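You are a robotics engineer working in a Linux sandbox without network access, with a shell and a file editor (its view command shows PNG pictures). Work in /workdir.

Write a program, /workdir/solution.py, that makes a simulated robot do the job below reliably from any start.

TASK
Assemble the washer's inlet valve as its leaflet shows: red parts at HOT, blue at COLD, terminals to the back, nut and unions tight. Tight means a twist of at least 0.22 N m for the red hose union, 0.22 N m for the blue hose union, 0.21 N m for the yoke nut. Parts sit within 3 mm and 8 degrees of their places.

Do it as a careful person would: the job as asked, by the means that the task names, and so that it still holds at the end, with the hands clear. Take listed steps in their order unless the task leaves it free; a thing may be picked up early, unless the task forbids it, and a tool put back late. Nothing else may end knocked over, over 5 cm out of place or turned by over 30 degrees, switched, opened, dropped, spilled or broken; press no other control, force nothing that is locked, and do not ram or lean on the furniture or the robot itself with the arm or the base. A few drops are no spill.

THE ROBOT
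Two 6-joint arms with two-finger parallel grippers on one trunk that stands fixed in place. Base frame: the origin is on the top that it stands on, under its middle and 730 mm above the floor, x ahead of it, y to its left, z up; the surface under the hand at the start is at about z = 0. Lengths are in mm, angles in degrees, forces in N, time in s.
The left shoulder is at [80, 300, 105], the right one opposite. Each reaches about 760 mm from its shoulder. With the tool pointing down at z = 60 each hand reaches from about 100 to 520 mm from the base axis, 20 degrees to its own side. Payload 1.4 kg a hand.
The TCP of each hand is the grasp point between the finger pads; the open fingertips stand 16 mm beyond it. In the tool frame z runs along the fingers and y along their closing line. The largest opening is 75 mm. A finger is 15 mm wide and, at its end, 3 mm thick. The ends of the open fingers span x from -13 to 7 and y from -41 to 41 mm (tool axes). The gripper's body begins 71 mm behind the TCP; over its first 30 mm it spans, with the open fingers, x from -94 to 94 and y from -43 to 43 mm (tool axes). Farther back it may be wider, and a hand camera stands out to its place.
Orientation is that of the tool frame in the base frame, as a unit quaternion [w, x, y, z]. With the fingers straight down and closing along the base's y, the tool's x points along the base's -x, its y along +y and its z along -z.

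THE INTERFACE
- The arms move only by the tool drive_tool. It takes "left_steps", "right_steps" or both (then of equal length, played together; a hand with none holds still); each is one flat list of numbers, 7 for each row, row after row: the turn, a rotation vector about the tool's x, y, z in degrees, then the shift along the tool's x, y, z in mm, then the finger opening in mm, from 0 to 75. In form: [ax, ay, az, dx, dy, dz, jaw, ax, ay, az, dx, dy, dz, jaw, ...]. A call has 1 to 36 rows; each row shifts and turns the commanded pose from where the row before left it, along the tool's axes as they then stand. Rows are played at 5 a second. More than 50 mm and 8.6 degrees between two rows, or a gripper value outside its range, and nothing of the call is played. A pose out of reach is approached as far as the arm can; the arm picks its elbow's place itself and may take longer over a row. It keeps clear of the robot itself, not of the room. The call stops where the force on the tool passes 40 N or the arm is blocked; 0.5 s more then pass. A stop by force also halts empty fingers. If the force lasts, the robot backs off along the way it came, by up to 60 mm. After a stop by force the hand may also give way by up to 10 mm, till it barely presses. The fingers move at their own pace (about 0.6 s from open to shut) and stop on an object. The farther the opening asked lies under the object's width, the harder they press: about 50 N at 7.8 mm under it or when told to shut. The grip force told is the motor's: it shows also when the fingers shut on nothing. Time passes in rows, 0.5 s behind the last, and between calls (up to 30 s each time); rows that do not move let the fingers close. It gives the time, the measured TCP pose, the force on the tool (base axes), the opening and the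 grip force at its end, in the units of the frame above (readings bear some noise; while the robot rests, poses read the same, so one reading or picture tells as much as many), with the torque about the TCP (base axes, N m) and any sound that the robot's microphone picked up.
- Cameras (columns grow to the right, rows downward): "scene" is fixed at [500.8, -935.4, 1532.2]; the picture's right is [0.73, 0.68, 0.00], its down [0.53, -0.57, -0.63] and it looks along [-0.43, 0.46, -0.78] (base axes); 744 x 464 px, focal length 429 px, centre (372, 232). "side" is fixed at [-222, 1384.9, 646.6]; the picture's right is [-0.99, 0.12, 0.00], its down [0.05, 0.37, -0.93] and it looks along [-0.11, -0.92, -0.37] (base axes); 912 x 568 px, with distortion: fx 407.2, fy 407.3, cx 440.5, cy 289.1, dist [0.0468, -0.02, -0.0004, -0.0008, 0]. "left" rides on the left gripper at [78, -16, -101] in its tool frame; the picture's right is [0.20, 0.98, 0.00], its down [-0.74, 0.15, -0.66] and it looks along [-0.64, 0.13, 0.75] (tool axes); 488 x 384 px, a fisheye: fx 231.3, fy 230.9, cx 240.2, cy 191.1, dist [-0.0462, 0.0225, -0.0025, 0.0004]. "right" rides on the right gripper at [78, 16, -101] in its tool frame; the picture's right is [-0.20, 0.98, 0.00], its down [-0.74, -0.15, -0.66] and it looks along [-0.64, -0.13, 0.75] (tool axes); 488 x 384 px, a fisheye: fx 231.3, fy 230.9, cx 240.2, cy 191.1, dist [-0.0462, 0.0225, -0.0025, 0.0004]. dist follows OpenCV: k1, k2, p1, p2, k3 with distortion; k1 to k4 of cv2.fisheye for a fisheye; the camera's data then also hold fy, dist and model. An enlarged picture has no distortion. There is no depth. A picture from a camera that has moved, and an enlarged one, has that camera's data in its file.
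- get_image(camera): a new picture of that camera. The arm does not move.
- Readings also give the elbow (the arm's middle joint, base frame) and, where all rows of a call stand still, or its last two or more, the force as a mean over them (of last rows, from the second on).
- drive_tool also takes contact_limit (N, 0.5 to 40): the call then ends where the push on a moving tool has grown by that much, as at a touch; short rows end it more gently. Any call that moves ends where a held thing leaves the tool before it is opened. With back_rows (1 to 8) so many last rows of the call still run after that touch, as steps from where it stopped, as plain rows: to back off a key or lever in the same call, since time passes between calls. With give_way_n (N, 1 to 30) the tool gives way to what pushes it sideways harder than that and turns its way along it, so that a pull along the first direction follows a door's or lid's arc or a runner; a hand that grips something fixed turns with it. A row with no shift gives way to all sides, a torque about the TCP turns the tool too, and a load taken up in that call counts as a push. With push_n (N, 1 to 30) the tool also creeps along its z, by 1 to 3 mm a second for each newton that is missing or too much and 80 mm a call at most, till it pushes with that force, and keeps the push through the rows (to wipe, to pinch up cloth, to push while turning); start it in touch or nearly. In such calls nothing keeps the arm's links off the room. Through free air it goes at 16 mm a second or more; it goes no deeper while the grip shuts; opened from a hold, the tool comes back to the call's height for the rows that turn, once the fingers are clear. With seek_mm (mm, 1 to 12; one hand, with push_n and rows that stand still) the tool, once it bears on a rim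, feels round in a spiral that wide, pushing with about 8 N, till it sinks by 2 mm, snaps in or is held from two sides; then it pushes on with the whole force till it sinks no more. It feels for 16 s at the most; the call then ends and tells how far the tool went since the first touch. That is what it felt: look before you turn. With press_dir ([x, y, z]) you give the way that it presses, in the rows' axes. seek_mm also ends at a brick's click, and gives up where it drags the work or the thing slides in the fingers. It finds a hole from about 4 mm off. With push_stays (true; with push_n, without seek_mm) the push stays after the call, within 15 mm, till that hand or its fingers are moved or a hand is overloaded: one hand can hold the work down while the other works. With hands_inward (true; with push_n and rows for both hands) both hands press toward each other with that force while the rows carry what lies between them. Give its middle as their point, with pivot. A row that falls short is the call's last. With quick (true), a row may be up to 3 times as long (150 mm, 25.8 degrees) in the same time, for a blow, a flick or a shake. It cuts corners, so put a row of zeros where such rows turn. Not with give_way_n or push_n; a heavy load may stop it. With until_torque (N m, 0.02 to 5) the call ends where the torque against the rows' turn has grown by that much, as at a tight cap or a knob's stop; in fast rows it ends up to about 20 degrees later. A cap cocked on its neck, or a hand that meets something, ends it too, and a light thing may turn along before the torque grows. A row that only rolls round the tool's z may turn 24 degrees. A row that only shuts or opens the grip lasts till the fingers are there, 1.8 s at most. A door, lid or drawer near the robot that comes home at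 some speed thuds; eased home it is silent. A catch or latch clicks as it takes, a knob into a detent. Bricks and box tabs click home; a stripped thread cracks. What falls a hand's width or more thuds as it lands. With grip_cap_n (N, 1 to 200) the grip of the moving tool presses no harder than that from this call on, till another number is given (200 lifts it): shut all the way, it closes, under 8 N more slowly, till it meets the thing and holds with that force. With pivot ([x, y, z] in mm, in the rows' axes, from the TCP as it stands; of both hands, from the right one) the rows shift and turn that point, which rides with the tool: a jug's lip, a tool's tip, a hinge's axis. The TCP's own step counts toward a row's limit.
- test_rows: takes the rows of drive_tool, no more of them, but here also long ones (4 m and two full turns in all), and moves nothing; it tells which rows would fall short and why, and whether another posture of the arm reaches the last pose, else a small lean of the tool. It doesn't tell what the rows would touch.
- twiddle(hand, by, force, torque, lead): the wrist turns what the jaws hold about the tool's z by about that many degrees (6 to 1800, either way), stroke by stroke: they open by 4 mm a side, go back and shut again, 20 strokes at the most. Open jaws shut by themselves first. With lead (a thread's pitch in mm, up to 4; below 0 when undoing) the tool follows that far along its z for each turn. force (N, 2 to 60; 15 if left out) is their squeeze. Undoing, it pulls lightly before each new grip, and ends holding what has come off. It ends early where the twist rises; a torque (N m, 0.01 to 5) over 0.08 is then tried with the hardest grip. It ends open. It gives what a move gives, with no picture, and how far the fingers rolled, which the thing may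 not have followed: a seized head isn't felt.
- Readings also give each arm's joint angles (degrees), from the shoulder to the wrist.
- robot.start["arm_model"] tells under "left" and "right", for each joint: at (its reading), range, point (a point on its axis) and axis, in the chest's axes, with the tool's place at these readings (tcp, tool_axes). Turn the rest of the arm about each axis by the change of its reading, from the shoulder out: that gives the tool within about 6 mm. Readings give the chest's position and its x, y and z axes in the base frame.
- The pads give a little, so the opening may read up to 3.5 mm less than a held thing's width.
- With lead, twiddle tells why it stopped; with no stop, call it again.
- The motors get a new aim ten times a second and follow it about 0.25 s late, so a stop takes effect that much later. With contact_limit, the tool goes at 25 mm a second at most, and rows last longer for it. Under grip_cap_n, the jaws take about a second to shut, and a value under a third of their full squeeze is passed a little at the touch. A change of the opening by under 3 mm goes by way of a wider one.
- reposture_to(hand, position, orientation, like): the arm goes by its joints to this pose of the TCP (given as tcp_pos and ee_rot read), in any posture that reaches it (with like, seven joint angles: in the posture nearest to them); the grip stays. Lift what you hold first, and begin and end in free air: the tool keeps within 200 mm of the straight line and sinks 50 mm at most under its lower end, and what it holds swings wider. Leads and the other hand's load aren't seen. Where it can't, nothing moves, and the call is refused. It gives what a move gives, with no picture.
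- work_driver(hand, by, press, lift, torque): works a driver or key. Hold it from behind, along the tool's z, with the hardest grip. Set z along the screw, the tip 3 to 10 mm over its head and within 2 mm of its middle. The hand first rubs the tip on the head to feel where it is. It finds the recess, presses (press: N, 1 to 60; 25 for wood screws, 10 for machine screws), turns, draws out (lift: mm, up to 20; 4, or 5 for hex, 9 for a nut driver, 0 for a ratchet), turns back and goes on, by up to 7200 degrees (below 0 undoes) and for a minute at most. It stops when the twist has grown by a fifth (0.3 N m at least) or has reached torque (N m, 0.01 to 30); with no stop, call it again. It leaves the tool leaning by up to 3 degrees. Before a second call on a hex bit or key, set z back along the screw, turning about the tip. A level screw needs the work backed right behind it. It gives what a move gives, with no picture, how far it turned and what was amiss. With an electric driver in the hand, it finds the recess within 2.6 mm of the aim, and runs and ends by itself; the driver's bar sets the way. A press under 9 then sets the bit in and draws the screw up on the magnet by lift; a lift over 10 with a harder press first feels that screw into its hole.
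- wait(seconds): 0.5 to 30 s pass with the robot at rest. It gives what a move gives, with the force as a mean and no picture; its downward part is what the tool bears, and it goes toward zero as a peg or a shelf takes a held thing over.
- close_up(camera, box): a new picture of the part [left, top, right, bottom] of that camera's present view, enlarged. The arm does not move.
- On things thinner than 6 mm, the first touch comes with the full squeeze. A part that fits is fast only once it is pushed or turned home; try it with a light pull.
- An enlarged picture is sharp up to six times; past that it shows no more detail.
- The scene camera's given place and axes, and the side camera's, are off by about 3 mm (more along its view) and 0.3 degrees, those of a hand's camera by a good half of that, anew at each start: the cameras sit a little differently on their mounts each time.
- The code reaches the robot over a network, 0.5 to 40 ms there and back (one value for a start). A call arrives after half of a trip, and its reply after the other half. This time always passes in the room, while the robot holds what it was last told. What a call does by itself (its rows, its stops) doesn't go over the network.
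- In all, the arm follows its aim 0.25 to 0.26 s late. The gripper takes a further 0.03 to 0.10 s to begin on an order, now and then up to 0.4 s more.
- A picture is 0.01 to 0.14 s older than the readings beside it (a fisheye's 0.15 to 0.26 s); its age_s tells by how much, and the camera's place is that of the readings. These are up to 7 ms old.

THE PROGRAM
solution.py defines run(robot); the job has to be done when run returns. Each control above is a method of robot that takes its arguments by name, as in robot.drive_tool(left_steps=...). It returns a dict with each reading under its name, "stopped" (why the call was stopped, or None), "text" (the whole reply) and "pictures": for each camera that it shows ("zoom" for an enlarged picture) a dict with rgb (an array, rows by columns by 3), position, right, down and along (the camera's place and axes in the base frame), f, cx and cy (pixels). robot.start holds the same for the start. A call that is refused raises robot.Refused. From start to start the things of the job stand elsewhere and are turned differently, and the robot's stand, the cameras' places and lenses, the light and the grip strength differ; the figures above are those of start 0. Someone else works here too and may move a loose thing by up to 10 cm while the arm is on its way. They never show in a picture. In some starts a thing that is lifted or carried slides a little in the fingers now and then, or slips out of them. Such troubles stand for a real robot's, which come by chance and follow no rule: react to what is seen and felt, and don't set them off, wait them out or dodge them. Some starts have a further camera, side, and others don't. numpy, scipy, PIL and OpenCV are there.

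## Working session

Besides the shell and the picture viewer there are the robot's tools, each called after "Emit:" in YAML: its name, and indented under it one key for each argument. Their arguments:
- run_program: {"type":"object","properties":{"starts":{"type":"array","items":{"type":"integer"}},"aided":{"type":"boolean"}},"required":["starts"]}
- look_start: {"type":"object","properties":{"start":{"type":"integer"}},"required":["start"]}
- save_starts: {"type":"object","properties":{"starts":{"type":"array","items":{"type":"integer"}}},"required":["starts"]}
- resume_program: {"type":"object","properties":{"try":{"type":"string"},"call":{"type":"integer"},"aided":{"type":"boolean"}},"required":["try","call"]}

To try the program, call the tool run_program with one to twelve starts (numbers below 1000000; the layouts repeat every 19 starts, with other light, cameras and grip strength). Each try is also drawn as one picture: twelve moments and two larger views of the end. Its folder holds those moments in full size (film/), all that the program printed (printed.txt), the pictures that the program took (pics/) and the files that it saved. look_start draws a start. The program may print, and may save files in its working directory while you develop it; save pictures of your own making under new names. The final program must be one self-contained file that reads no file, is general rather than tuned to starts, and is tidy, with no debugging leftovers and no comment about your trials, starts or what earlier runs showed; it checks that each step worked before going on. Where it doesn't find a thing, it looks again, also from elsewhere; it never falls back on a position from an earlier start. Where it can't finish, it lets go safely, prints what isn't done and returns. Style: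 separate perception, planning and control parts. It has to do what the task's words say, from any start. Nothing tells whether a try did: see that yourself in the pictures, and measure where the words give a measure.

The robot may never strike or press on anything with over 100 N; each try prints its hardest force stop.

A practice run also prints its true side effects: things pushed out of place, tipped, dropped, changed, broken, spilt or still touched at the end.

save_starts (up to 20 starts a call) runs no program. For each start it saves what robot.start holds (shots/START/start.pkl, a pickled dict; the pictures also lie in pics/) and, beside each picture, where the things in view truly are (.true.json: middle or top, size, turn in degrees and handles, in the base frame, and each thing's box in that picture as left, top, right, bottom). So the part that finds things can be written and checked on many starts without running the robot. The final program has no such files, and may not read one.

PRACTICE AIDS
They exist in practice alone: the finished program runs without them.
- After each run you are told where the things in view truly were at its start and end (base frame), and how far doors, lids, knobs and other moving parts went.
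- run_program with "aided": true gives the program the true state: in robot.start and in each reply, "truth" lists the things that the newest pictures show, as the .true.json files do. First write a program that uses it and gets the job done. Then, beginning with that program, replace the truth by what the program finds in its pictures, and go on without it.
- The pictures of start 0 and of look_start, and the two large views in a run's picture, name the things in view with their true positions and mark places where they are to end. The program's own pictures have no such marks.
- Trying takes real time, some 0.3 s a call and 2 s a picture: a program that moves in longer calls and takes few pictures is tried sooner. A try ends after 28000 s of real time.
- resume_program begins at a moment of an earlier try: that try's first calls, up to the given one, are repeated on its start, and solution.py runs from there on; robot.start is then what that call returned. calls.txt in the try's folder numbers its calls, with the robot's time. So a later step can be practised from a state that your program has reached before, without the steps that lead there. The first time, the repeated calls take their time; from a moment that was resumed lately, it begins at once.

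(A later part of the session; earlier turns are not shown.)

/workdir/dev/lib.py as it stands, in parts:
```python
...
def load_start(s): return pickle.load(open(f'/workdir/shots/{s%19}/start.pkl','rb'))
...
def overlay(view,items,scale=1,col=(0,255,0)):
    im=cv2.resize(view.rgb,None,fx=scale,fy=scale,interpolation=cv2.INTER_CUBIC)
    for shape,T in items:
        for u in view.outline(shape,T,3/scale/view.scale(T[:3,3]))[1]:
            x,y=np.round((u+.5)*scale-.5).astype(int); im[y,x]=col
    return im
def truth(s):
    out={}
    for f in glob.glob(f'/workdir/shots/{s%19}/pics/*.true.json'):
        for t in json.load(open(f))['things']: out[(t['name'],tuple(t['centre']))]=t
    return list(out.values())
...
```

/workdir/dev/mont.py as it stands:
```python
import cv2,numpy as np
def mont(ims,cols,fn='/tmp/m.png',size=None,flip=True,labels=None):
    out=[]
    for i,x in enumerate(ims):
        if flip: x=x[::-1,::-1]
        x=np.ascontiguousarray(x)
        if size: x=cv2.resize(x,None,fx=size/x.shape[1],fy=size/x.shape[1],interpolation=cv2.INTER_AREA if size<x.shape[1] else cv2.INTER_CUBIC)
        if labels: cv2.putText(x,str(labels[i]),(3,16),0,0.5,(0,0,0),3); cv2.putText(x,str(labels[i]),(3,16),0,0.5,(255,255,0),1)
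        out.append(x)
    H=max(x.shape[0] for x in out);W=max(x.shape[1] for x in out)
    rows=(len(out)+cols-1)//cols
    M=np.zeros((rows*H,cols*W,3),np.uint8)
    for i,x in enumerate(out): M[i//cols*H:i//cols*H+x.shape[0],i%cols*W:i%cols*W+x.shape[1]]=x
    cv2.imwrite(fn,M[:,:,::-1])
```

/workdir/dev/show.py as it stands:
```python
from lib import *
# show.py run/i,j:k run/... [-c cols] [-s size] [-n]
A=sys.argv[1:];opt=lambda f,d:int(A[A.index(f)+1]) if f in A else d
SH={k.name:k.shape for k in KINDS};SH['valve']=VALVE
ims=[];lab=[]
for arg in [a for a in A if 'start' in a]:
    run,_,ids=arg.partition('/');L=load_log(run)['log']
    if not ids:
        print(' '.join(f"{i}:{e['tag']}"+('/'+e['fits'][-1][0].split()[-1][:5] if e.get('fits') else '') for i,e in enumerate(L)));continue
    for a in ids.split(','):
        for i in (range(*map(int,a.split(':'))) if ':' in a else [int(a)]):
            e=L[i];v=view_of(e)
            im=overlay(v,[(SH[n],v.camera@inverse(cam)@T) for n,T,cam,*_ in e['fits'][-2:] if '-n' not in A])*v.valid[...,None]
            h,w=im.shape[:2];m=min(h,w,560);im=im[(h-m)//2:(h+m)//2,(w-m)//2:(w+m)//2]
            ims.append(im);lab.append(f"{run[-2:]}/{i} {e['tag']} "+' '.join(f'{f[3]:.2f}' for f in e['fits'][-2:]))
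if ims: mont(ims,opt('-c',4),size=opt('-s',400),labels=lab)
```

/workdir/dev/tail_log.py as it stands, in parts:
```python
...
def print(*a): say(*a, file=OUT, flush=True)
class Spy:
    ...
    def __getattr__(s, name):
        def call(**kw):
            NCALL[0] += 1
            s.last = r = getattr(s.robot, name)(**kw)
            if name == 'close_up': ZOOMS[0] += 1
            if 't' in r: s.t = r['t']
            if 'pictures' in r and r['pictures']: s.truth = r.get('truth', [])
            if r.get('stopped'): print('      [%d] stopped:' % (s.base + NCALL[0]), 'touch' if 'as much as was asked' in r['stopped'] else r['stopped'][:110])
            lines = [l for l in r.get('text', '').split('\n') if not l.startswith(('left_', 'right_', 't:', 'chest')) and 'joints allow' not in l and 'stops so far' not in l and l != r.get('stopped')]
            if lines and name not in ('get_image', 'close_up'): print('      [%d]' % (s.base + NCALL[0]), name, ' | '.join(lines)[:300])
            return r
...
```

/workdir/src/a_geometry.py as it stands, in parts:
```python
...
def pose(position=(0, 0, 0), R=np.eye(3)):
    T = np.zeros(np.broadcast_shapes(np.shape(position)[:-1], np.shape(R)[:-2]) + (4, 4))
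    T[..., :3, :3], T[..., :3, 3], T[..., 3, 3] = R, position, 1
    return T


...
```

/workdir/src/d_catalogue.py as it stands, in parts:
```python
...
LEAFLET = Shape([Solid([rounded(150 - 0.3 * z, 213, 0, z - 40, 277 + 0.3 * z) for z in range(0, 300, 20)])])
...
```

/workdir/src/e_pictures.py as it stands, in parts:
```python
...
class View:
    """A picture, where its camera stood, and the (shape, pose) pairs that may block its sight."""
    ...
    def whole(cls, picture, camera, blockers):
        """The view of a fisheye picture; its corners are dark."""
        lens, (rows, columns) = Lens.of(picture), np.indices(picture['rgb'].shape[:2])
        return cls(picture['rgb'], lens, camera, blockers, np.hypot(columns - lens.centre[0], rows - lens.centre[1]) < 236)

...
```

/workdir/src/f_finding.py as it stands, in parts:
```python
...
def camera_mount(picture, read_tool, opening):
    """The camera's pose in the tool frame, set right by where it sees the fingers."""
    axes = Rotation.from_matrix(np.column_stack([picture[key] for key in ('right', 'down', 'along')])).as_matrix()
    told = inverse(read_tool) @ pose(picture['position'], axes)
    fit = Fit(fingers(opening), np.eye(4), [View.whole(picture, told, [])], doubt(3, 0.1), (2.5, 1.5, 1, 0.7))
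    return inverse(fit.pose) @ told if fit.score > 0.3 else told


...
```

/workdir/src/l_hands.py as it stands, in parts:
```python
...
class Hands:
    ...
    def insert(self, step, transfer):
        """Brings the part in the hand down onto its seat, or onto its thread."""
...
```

Emit:
run_program:
  starts: [20,25,27,28,30,32]
  aided: true

```text
start 20: the program ran to its end; ended at 1319 s after 878 calls; force stops 0; side effects: none; picture: runs/036_start20/film.png
truly, at the start (base frame, mm): diaphragm middle [287.0, 49.0, 20.0], turned -128.0 degrees; plunger middle [293.0, 351.0, 26.0], turned -92.0 degrees; plunger guide middle [536.0, 514.0, 35.0], turned -179.0 degrees; red coil middle [566.0, -268.0, 23.0], turned 170.0 degrees; strainer middle [450.0, 397.0, 28.0], turned -19.0 degrees; hose washer middle [289.0, 310.0, 22.0], turned -90.0 degrees; diaphragm middle [465.0, -274.0, 20.0], turned -36.0 degrees; plunger guide middle [328.0, -236.0, 35.0], turned 107.0 degrees; blue coil middle [359.0, 333.0, 29.0], turned -117.0 degrees; strainer middle [204.0, -113.0, 16.0], turned -177.0 degrees; hose washer middle [289.0, -70.0, 22.0], turned -90.0 degrees; coil yoke middle [279.0, 195.0, 22.0], turned -90.0 degrees; red hose union middle [389.0, -214.0, 35.0], turned 124.0 degrees; blue hose union middle [312.0, 432.0, 35.0], turned -26.0 degrees; yoke nut middle [215.0, 38.0, 21.0], turned -76.0 degrees; valve body middle [422.0, 120.0, 60.0], turned -90.0 degrees
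truly, at the end (base frame, mm): diaphragm middle [450.0, 160.0, 48.0], turned 102.0 degrees; plunger middle [451.0, 160.0, 62.0], turned -130.0 degrees; plunger guide middle [451.0, 159.0, 71.0], turned 150.0 degrees; red coil middle [459.0, 159.0, 69.0], turned -91.0 degrees; strainer middle [390.0, 165.0, 64.0], turned -47.0 degrees; hose washer middle [390.0, 165.0, 72.0], turned -105.0 degrees; diaphragm middle [450.0, 79.0, 48.0], turned 9.0 degrees; plunger guide middle [450.0, 79.0, 71.0], turned 92.0 degrees; blue coil middle [458.0, 79.0, 69.0], turned -92.0 degrees; strainer middle [390.0, 75.0, 64.0], turned -132.0 degrees; coil yoke middle [450.0, 119.0, 88.0], turned -92.0 degrees; red hose union middle [390.0, 165.0, 82.0], turned -109.0 degrees; blue hose union middle [390.0, 75.0, 82.0], turned -39.0 degrees; yoke nut middle [450.0, 120.0, 99.0], turned -65.0 degrees; dryer ball middle [282.0, -511.0, 26.0], turned -176.0 degrees; dryer ball middle [360.0, -552.0, 26.0], turned -35.0 degrees

start 25: the program ran to its end; ended at 1373 s after 921 calls; force stops 0; side effects: none; picture: runs/036_start25/film.png
truly, at the start (base frame, mm): plunger middle [441.0, 331.0, 26.0], turned 127.0 degrees; plunger guide middle [451.0, 261.0, 35.0], turned -179.0 degrees; red coil middle [247.0, -336.0, 29.0], turned 169.0 degrees; strainer middle [350.0, 174.0, 28.0], turned 21.0 degrees; hose washer middle [289.0, 110.0, 22.0], turned -90.0 degrees; diaphragm middle [377.0, -310.0, 20.0], turned -88.0 degrees; plunger middle [236.0, -214.0, 26.0], turned -145.0 degrees; plunger guide middle [577.0, -337.0, 23.0], turned 26.0 degrees; blue coil middle [559.0, 250.0, 26.0], turned 63.0 degrees; strainer middle [218.0, -143.0, 28.0],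 turned 98.0 degrees; hose washer middle [289.0, -270.0, 22.0], turned -90.0 degrees; coil yoke middle [279.0, -5.0, 22.0], turned -90.0 degrees; red hose union middle [351.0, -399.0, 35.0], turned 172.0 degrees; blue hose union middle [192.0, 128.0, 23.0], turned -130.0 degrees; yoke nut middle [277.0, -185.0, 21.0], turned 91.0 degrees; valve body middle [422.0, -80.0, 60.0], turned -90.0 degrees
truly, at the end (base frame, mm): plunger middle [449.0, -40.0, 62.0], turned 90.0 degrees; plunger guide middle [448.0, -40.0, 71.0], turned 131.0 degrees; red coil middle [456.0, -40.0, 69.0], turned -91.0 degrees; strainer middle [389.0, -35.0, 64.0], turned -13.0 degrees; hose washer middle [389.0, -35.0, 72.0], turned -73.0 degrees; diaphragm middle [449.0, -120.0, 48.0], turned -62.0 degrees; plunger guide middle [449.0, -120.0, 71.0], turned 22.0 degrees; blue coil middle [457.0, -120.0, 69.0], turned -91.0 degrees; strainer middle [389.0, -125.0, 64.0], turned 110.0 degrees; coil yoke middle [449.0, -79.0, 88.0], turned -89.0 degrees; red hose union middle [389.0, -35.0, 82.0], turned -123.0 degrees; blue hose union middle [389.0, -125.0, 82.0], turned 175.0 degrees; yoke nut middle [449.0, -80.0, 99.0], turned 9.0 degrees; dryer ball middle [282.0, -711.0, 26.0], turned -176.0 degrees; inlet valve board middle [379.0, -80.0, 12.0], turned -90.0 degrees; valve body middle [422.0, -80.0, 60.0], turned -90.0 degrees

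start 27: the program ran to its end; ended at 1582 s after 1078 calls; force stops 0; side effects: none; picture: runs/036_start27/film.png
truly, at the start (base frame, mm): diaphragm middle [231.0, 232.0, 20.0], turned 20.0 degrees; plunger middle [424.0, 328.0, 26.0], turned 61.0 degrees; plunger guide middle [426.0, 393.0, 35.0], turned -24.0 degrees; red coil middle [400.0, -315.0, 29.0], turned -104.0 degrees; strainer middle [234.0, 325.0, 28.0], turned -31.0 degrees; hose washer middle [289.0, 210.0, 22.0], turned -90.0 degrees; diaphragm middle [409.0, -128.0, 20.0], turned 103.0 degrees; plunger middle [315.0, -115.0, 26.0], turned -43.0 degrees; plunger guide middle [533.0, -235.0, 35.0], turned -97.0 degrees; blue coil middle [181.0, 60.0, 20.0], turned 126.0 degrees; strainer middle [224.0, -280.0, 28.0], turned 134.0 degrees; hose washer middle [289.0, -170.0, 22.0], turned -90.0 degrees; coil yoke middle [279.0, 95.0, 22.0], turned -90.0 degrees; red hose union middle [296.0, -333.0, 35.0], turned 86.0 degrees; blue hose union middle [390.0, 269.0, 35.0], turned -15.0 degrees; yoke nut middle [201.0, -167.0, 14.0], turned -86.0 degrees
truly, at the end (base frame, mm): diaphragm middle [450.0, 60.0, 48.0], turned 79.0 degrees; plunger middle [450.0, 60.0, 62.0], turned 42.0 degrees; plunger guide middle [450.0, 61.0, 71.0], turned -101.0 degrees; red coil middle [458.0, 61.0, 69.0], turned -93.0 degrees; strainer middle [389.0, 64.0, 64.0], turned -121.0 degrees; hose washer middle [390.0, 64.0, 72.0], turned -31.0 degrees; plunger guide middle [450.0, -20.0, 71.0], turned -102.0 degrees; blue coil middle [457.0, -20.0, 69.0], turned -91.0 degrees; strainer middle [390.0, -25.0, 64.0], turned -147.0 degrees; coil yoke middle [450.0, 20.0, 88.0], turned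 -91.0 degrees; red hose union middle [389.0, 65.0, 82.0], turned -134.0 degrees; blue hose union middle [390.0, -25.0, 82.0], turned 49.0 degrees; yoke nut middle [450.0, 20.0, 99.0], turned 28.0 degrees; dryer ball middle [282.0, -611.0, 26.0], turned -176.0 degrees; dryer ball middle [360.0, -652.0, 26.0], turned -35.0 degrees; dryer ball middle [287.0, -697.0, 26.0], turned 137.0 degrees

start 28: the program ran to its end; ended at 1667 s after 1073 calls; force stops 0; side effects: none; picture: runs/036_start28/film.png
truly, at the start (base frame, mm): diaphragm middle [438.0, 274.0, 20.0], turned 12.0 degrees; plunger middle [428.0, 183.0, 26.0], turned -5.0 degrees; plunger guide middle [595.0, 300.0, 13.0], turned 113.0 degrees; red coil middle [191.0, 44.0, 23.0], turned 127.0 degrees; strainer middle [400.0, 164.0, 28.0], turned -169.0 degrees; hose washer middle [289.0, 210.0, 22.0], turned -90.0 degrees; diaphragm middle [335.0, -205.0, 20.0], turned -84.0 degrees; plunger middle [249.0, -300.0, 26.0], turned -118.0 degrees; plunger guide middle [572.0, -228.0, 23.0], turned 137.0 degrees; blue coil middle [253.0, 366.0, 29.0], turned -91.0 degrees; strainer middle [428.0, -306.0, 28.0], turned 144.0 degrees; hose washer middle [289.0, -170.0, 22.0], turned -90.0 degrees; coil yoke middle [279.0, 95.0, 22.0], turned -90.0 degrees; red hose union middle [355.0, -338.0, 35.0], turned 10.0 degrees; blue hose union middle [194.0, 233.0, 28.0], turned -42.0 degrees; yoke nut middle [198.0, -106.0, 9.0], turned 121.0 degrees
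truly, at the end (base frame, mm): diaphragm middle [451.0, 60.0, 48.0], turned 23.0 degrees; plunger middle [451.0, 60.0, 62.0], turned -54.0 degrees; plunger guide middle [451.0, 60.0, 71.0], turned -161.0 degrees; red coil middle [459.0, 60.0, 69.0], turned -89.0 degrees; strainer middle [390.0, 66.0, 64.0], turned 178.0 degrees; hose washer middle [390.0, 66.0, 72.0], turned -39.0 degrees; diaphragm middle [451.0, -20.0, 48.0], turned 99.0 degrees; plunger middle [451.0, -20.0, 62.0], turned -26.0 degrees; plunger guide middle [451.0, -20.0, 71.0], turned 74.0 degrees; blue coil middle [459.0, -20.0, 69.0], turned -89.0 degrees; strainer middle [391.0, -24.0, 64.0], turned -162.0 degrees; coil yoke middle [451.0, 21.0, 88.0], turned -90.0 degrees; red hose union middle [390.0, 65.0, 82.0], turned 77.0 degrees; blue hose union middle [390.0, -25.0, 82.0], turned -103.0 degrees; yoke nut middle [450.0, 20.0, 99.0], turned 35.0 degrees; dryer ball middle [282.0, -611.0, 26.0], turned -176.0 degrees

start 30: the program ran to its end; ended at 385 s after 291 calls; force stops 1, the hardest at 102 N; side effects: valve leaflet is still touched; picture: runs/036_start30/film.png
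truly, at the start (base frame, mm): diaphragm middle [566.0, 356.0, 11.0], turned 37.0 degrees; plunger middle [239.0, 364.0, 26.0], turned 73.0 degrees; plunger guide middle [344.0, 293.0, 35.0], turned -94.0 degrees; red coil middle [341.0, -330.0, 29.0], turned 46.0 degrees; strainer middle [506.0, 191.0, 28.0], turned -23.0 degrees; hose washer middle [289.0, 210.0, 22.0], turned -90.0 degrees; diaphragm middle [232.0, -331.0, 20.0], turned 23.0 degrees; plunger guide middle [528.0, -231.0, 35.0], turned 144.0 degrees; blue coil middle [415.0, 197.0, 29.0], turned -95.0 degrees; strainer middle [396.0, -157.0, 28.0], turned 73.0 degrees; hose washer middle [289.0, -170.0, 22.0], turned -90.0 degrees; coil yoke middle [279.0, 95.0, 22.0], turned -90.0 degrees; red hose union middle [441.0, -260.0, 35.0], turned -111.0 degrees; blue hose union middle [365.0, 384.0, 35.0], turned -150.0 degrees; yoke nut middle [287.0, -4.0, 21.0], turned -78.0 degrees; valve body middle [422.0, 20.0, 60.0], turned -90.0 degrees
truly, at the end (base frame, mm): diaphragm middle [450.0, 60.0, 48.0], turned -46.0 degrees; plunger middle [449.0, 59.0, 62.0], turned -11.0 degrees; plunger guide middle [344.0, 293.0, 35.0], turned -94.0 degrees; red coil middle [341.0, -330.0, 29.0], turned 46.0 degrees; strainer middle [506.0, 191.0, 28.0], turned -23.0 degrees; hose washer middle [289.0, 210.0, 22.0], turned -90.0 degrees; diaphragm middle [450.0, -20.0, 48.0], turned 53.0 degrees; plunger guide middle [528.0, -231.0, 35.0], turned 144.0 degrees; blue coil middle [415.0, 197.0, 29.0], turned -95.0 degrees; strainer middle [396.0, -157.0, 28.0], turned 73.0 degrees; hose washer middle [289.0, -170.0, 22.0], turned -90.0 degrees; coil yoke middle [279.0, 95.0, 22.0], turned -90.0 degrees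; red hose union middle [441.0, -260.0, 35.0], turned -111.0 degrees; blue hose union middle [365.0, 384.0, 35.0], turned -151.0 degrees; yoke nut middle [287.0, -4.0, 21.0], turned -78.0 degrees; inlet valve leaflet middle [666.0, 57.0, 141.0], turned -90.0 degrees

start 32: the program ran to its end; ended at 1365 s after 941 calls; force stops 0; side effects: none; picture: runs/036_start32/film.png
truly, at the start (base frame, mm): diaphragm middle [506.0, 321.0, 20.0], turned 96.0 degrees; plunger guide middle [246.0, 267.0, 35.0], turned -129.0 degrees; red coil middle [568.0, -382.0, 23.0], turned 31.0 degrees; strainer middle [501.0, 220.0, 28.0], turned 111.0 degrees; hose washer middle [289.0, 110.0, 22.0], turned -90.0 degrees; diaphragm middle [387.0, -248.0, 20.0], turned 165.0 degrees; plunger middle [356.0, -339.0, 26.0], turned -52.0 degrees; plunger guide middle [300.0, -223.0, 35.0], turned 175.0 degrees; blue coil middle [390.0, 299.0, 29.0], turned -52.0 degrees; strainer middle [459.0, -438.0, 28.0], turned 124.0 degrees; hose washer middle [289.0, -270.0, 22.0], turned -90.0 degrees; coil yoke middle [279.0, -5.0, 22.0], turned -90.0 degrees; red hose union middle [363.0, -443.0, 35.0], turned -112.0 degrees; blue hose union middle [220.0, 176.0, 35.0], turned -18.0 degrees; yoke nut middle [204.0, -234.0, 13.0], turned -91.0 degrees; valve body middle [422.0, -80.0, 60.0], turned -90.0 degrees
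truly, at the end (base frame, mm): diaphragm middle [451.0, -40.0, 48.0], turned 20.0 degrees; plunger guide middle [451.0, -40.0, 71.0], turned -180.0 degrees; red coil middle [459.0, -40.0, 69.0], turned -92.0 degrees; strainer middle [390.0, -35.0, 64.0], turned 82.0 degrees; hose washer middle [391.0, -34.0, 72.0], turned -122.0 degrees; diaphragm middle [450.0, -120.0, 48.0], turned 164.0 degrees; plunger guide middle [451.0, -120.0, 71.0], turned -169.0 degrees; blue coil middle [458.0, -120.0, 69.0], turned -92.0 degrees; strainer middle [390.0, -124.0, 64.0], turned 165.0 degrees; hose washer middle [390.0, -125.0, 72.0], turned -45.0 degrees; coil yoke middle [451.0, -79.0, 88.0], turned -90.0 degrees; red hose union middle [390.0, -35.0, 82.0], turned -3.0 degrees; blue hose union middle [390.0, -125.0, 82.0], turned -15.0 degrees; yoke nut middle [450.0, -80.0, 99.0], turned -54.0 degrees; dryer ball middle [282.0, -711.0, 26.0], turned -176.0 degrees; inlet valve board middle [379.0, -80.0, 12.0], turned -90.0 degrees
```

```bash
cd /workdir; for d in runs/036_start*; do echo "## $d"; grep -v "^ \|^==" $d/out.txt | cut -c1-230 | head -40; done; n=$(grep -n "== plunger guide" runs/036_start30/out.txt | head -1 | cut -d: -f1); grep -v "anchor\|fit .* valve" runs/036_start30/out.txt | tail -n 50 | cut -c1-200
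```

```text
## runs/036_start20
The valve is assembled.
end call 878 t 1319.0 real 2210 cpu 195 pics 285 MB 631
## runs/036_start25
diaphragm at HOT: it is not in the hand as it should be
The valve is assembled.
end call 921 t 1373.4 real 2255 cpu 228 pics 290 MB 1101
## runs/036_start27
coil at HOT: there is no clear way
The valve is assembled.
end call 1078 t 1582.0 real 2487 cpu 328 pics 323 MB 1378
## runs/036_start28
yoke: there is no way to take it
hose union at COLD: something is in the way of the fingers
hose union at COLD: something is in the way of the fingers
The valve is assembled.
end call 1073 t 1666.5 real 2750 cpu 319 pics 314 MB 2624
## runs/036_start30
plunger at COLD: it is not where it was
plunger at COLD: there is no clear way
plunger at COLD: there is no clear way
plunger at COLD: it is not where it was
plunger at COLD: stopped in row 21 (left hand): the force on the tool passed its limit at 102 N (the readings are from after the stop); the commanded pose is now the measured one
plunger at COLD: there is no clear way
plunger at COLD: there is no way to take it
plunger at COLD: there is no clear way
left arm: there is no clear way
Not done: plunger at COLD, plunger guide at HOT, plunger guide at COLD, coil at HOT, coil at COLD, yoke, yoke nut, strainer at HOT, strainer at COLD, washer at HOT, washer at COLD, hose union at HOT, hose union at COLD
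end call 291 t 385.2 real 669 cpu 125 pics 139 MB 293
## runs/036_start32
plunger guide at HOT: it slipped out of the fingers
plunger guide at COLD: it is not where it was
The valve is assembled.
end call 941 t 1365.1 real 2218 cpu 210 pics 294 MB 1264
   plan left staging at [545. 227.  53.] tilt 93 lean 55 stroke 0.0 [ 12.  64.  40.  76.  50. -43.] [-57.  13. 112.  19.  13.  16.]
    recognise 106 [550. 240.  52.] None 0.8s
plunger at COLD: it is not where it was
    recognise 108 [577. 264.  22.] ('plunger', array([555.7, 223.3,  53. ]), 89, 0.45) 0.5s
    recognise 109 [548. 266.  22.] None 0.8s
   survey done; missing [] 16 call 245 t 343.4 real 597 cpu 107 pics 110 MB 288
== plunger at COLD call 245 t 343.4 real 597 cpu 107 pics 110 MB 288
   plan left staging at [556. 223.  53.] tilt 89 lean 76 stroke 0 [   4.   50.   51.   74.   18. -100.] [-75.  30.  92.  56. -12.  91.]
plunger at COLD: there is no clear way
    recognise 111 [574. 262.  22.] None 0.5s
    recognise 112 [543. 269.  22.] None 0.7s
   survey done; missing ['plunger'] 15 call 249 t 348.4 real 605 cpu 111 pics 113 MB 291
    recognise 114 [635. 283.  22.] None 0.3s
    recognise 115 [574. 261.  22.] ('plunger', array([557.3, 223.8,  51.9]), 93, 0.37) 0.4s
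    recognise 116 [549. 265.  22.] None 0.6s
    recognise 117 [674. 292.  22.] None 0.3s
    recognise 118 [489. 139.  22.] None 0.2s
    recognise 119 [437. 225.  22.] None 0.1s
    recognise 120 [484. 269.  22.] None 0.1s
    recognise 122 [519. 210.  22.] None 0.6s
    recognise 124 [619. 266.  22.] None 0.2s
    recognise 125 [571. 262.  22.] None 0.7s
    recognise 126 [548. 271.  22.] None 0.6s
    recognise 127 [664. 263.  22.] None 0.2s
    recognise 128 [484. 276.  22.] None 0.1s
    recognise 129 [520. 212.  22.] None 1.0s
    recognise 131 [658. 310.  22.] ('plunger', array([680.2, 330.9,   4.6]), 88, 0.3) 0.3s
    recognise 132 [544. 265.  22.] None 0.6s
    recognise 133 [488. 139.  22.] None 0.3s
   survey done; missing [] 17 call 273 t 361.9 real 637 cpu 119 pics 134 MB 291
== plunger at COLD call 273 t 361.9 real 637 cpu 119 pics 134 MB 291
   plan left staging at [557. 224.  52.] tilt 93 lean 80 stroke 0 [   4.   51.   50.   74.   18. -100.] [-75.  30.  92.  56. -12.  91.]
plunger at COLD: there is no clear way
    recognise 135 [574. 262.  22.] ('plunger', array([555.2, 225.6,  50.6]), 94, 0.37) 0.4s
    recognise 136 [548. 266.  22.] None 0.6s
    recognise 137 [597. 282.  22.] None 0.2s
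   survey done; missing [] 17 call 278 t 366.3 real 647 cpu 122 pics 138 MB 293
== plunger at COLD call 278 t 366.3 real 647 cpu 122 pics 138 MB 293
   plan left staging at [555. 226.  51.] tilt 94 lean 81 stroke 0 [   4.   50.   51.   73.   18. -100.] [-75.  30.  92.  56. -12.  91.]
    recognise 138 [559. 239.  50.] None 0.6s
plunger at COLD: it is not where it was
      [283] stopped: stopped in row 21 (left hand): the force on the tool passed its limit at 102 N (the readings are from after th
plunger at COLD: stopped in row 21 (left hand): the force on the tool passed its limit at 102 N (the readings are from after the stop); the commanded pose is now the measured one
plunger at COLD: there is no clear way
== plunger at COLD call 287 t 381.2 real 663 cpu 123 pics 139 MB 293
plunger at COLD: there is no way to take it
plunger at COLD: there is no clear way
left arm: there is no clear way
Not done: plunger at COLD, plunger guide at HOT, plunger guide at COLD, coil at HOT, coil at COLD, yoke, yoke nut, strainer at HOT, strainer at COLD, washer at HOT, washer at COLD, hose union at HOT, 
end call 291 t 385.2 real 669 cpu 125 pics 139 MB 293
```

View /workdir/runs/036_start30/film.png

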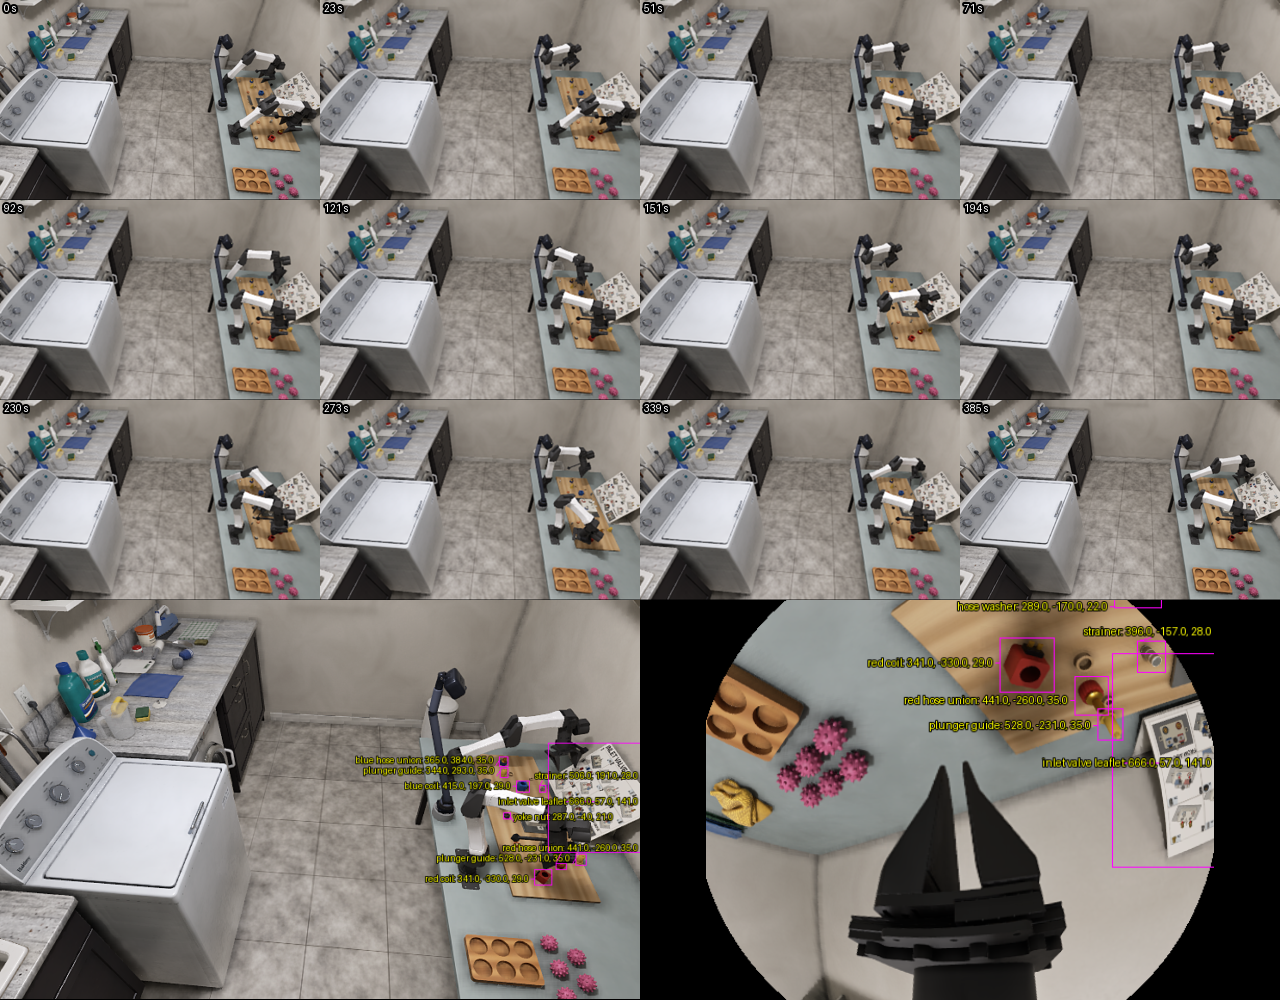

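```bash
cd /workdir/dev; export OMP_NUM_THREADS=1 OPENBLAS_NUM_THREADS=1; python - <<'E'
from lib import *
for s in range(19):
    T=truth(s);v=[t for t in T if 'valve body' in t['name']];l=[t for t in T if 'leaflet' in t['name']];b=[t for t in T if 'board' in t['name']];y=[t for t in T if t['name']=='coil yoke']
    print(s,[t['centre'] for t in v],[t['centre'] for t in y],[{k:t[k] for k in t if k not in('name','box')} for t in l])
E
grep -n "plunger" ../runs/036_start30/out.txt | grep "recognise" | head -8 | cut -c1-160; rm -f /tmp/m.png; python show.py 036_start30/106,108,115,131 -c 4 -s 400
```

```text
0 [] [[279.0, 95.0, 22.0]] []
1 [[422.0, 120.0, 60.0]] [[279.0, 195.0, 22.0]] []
2 [] [[279.0, 95.0, 22.0]] []
3 [] [[279.0, -5.0, 22.0]] []
4 [] [[279.0, -5.0, 22.0]] []
5 [[372.0, 70.0, 60.0]] [[229.0, 145.0, 22.0]] []
6 [] [[279.0, -5.0, 22.0]] []
7 [] [[279.0, 95.0, 22.0]] []
8 [[422.0, 20.0, 60.0]] [[279.0, 95.0, 22.0]] []
9 [] [[279.0, 95.0, 22.0]] []
10 [[372.0, -30.0, 60.0]] [[229.0, 45.0, 22.0]] []
11 [[422.0, 20.0, 60.0]] [[279.0, 95.0, 22.0]] []
12 [] [[229.0, 95.0, 22.0]] []
13 [] [[279.0, -5.0, 22.0]] []
14 [] [[279.0, 145.0, 22.0]] []
15 [] [[279.0, 95.0, 22.0]] []
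16 [[422.0, 20.0, 60.0]] [[279.0, 95.0, 22.0]] []
17 [[422.0, -30.0, 60.0]] [[279.0, 45.0, 22.0]] []
18 [] [[279.0, -5.0, 22.0]] []
19:    recognise 18 [230. 374.  22.] ('plunger', array([232.1, 365.5,  12.3]), 0, 0.68) 1.8s
21:    recognise 20 [350. 302.  22.] ('plunger guide', array([337.7, 295.1,  13.3]), 0, 0.56) 0.3s
25:    recognise 25 [580. 260.  22.] ('plunger', array([544.8, 227.3,  53. ]), 93, 0.47) 4.6s
39:    recognise 53 [ 556. -271.   22.] ('plunger guide', array([ 527.4, -228.5,   10.7]), 0, 0.73) 0.7s
136:    recognise 95 [232. 366.  26.] ('plunger', array([229.8, 367.5,  11.9]), 0, 0.75) 0.1s
169:    recognise 108 [577. 264.  22.] ('plunger', array([555.7, 223.3,  53. ]), 89, 0.45) 0.5s
179:    recognise 115 [574. 261.  22.] ('plunger', array([557.3, 223.8,  51.9]), 93, 0.37) 0.4s
192:    recognise 131 [658. 310.  22.] ('plunger', array([680.2, 330.9,   4.6]), 88, 0.3) 0.3s
```

View /tmp/m.png

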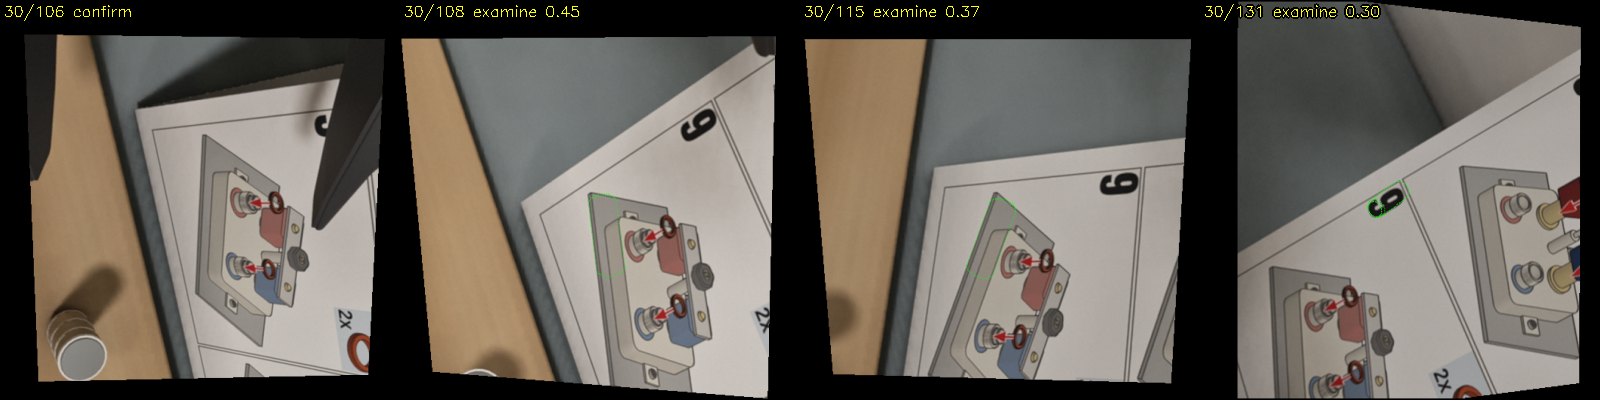

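```bash
cd /workdir/dev; export OMP_NUM_THREADS=1 OPENBLAS_NUM_THREADS=1; python - <<'E'
from lib import *
seen={}
for d in sorted(glob.glob('/workdir/runs/0[23]*/log.pkl')):
    try: D=pickle.load(open(d,'rb'))
    except Exception: continue
    for e in D.get('log',[]):
        for t in e.get('truth') or []:
            if 'leaflet' in t['name']:
                s=int(d.split('start')[1].split('/')[0]);k=(s%19,tuple(t['centre']))
                if k not in seen: seen[k]=1;y=[x for x in truth(s) if x['name']=='coil yoke'][0]['centre'];print(s,s%19,np.array(t['centre'])-[y[0]+143,y[1]-75,0],{a:t[a] for a in t if a not in('name','box')})
E
python - <<'E'
import sys;sys.path.insert(0,'/workdir/dev')
from lib import *
ims=[]
for s in (0,1,3,5,11,12,14,17):
    S=load_start(s);y=[x for x in truth(s) if x['name']=='coil yoke'][0]['centre'];V=pose([y[0]+140,y[1]-75,48])
    for cam in ('left','right'):
        p=S['pictures'][cam];C=pose(p['position'],np.column_stack([p[k] for k in('right','down','along')]));v=View.whole(p,C,[])
        im=overlay(v,[(LEAFLET,V)]);cv2.putText(im,f'{s} {cam}',(5,20),0,.7,(255,255,0),2);ims.append(im)
cv2.imwrite('/tmp/m.png',np.vstack([np.hstack(ims[i:i+4]) for i in range(0,16,4)])[...,::-1])
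E
```

```text
5 5 [225.   0. 133.] {'centre': [597.0, 70.0, 133.0], 'size': [420.0, 193.0, 265.0], 'yaw': -90.0, 'tilt': 0, 'foot_top_z': [0.0, 265.0]}
16 16 [225.   0. 133.] {'centre': [647.0, 20.0, 133.0], 'size': [420.0, 193.0, 265.0], 'yaw': -90.0, 'tilt': 0, 'foot_top_z': [0.0, 265.0]}
10 10 [225.   0. 133.] {'centre': [597.0, -30.0, 133.0], 'size': [420.0, 193.0, 265.0], 'yaw': -90.0, 'tilt': 0, 'foot_top_z': [0.0, 265.0]}
11 11 [229.  38. 133.] {'centre': [651.0, 58.0, 133.0], 'size': [420.0, 193.0, 265.0], 'yaw': -90.0, 'tilt': 0, 'foot_top_z': [0.0, 265.0]}
8 8 [229.  -3. 133.] {'centre': [651.0, 17.0, 133.0], 'size': [420.0, 193.0, 265.0], 'yaw': -89.0, 'tilt': 0, 'foot_top_z': [0.0, 265.0]}
25 6 [228.  17. 133.] {'centre': [650.0, -63.0, 133.0], 'size': [420.0, 193.0, 265.0], 'yaw': -91.0, 'tilt': 0, 'foot_top_z': [0.0, 265.0]}
30 11 [230.  38. 133.] {'centre': [652.0, 58.0, 133.0], 'size': [420.0, 193.0, 265.0], 'yaw': -90.0, 'tilt': 0, 'foot_top_z': [0.0, 265.0]}
32 13 [225.   0. 133.] {'centre': [647.0, -80.0, 133.0], 'size': [420.0, 193.0, 265.0], 'yaw': -90.0, 'tilt': 0, 'foot_top_z': [0.0, 265.0]}
```

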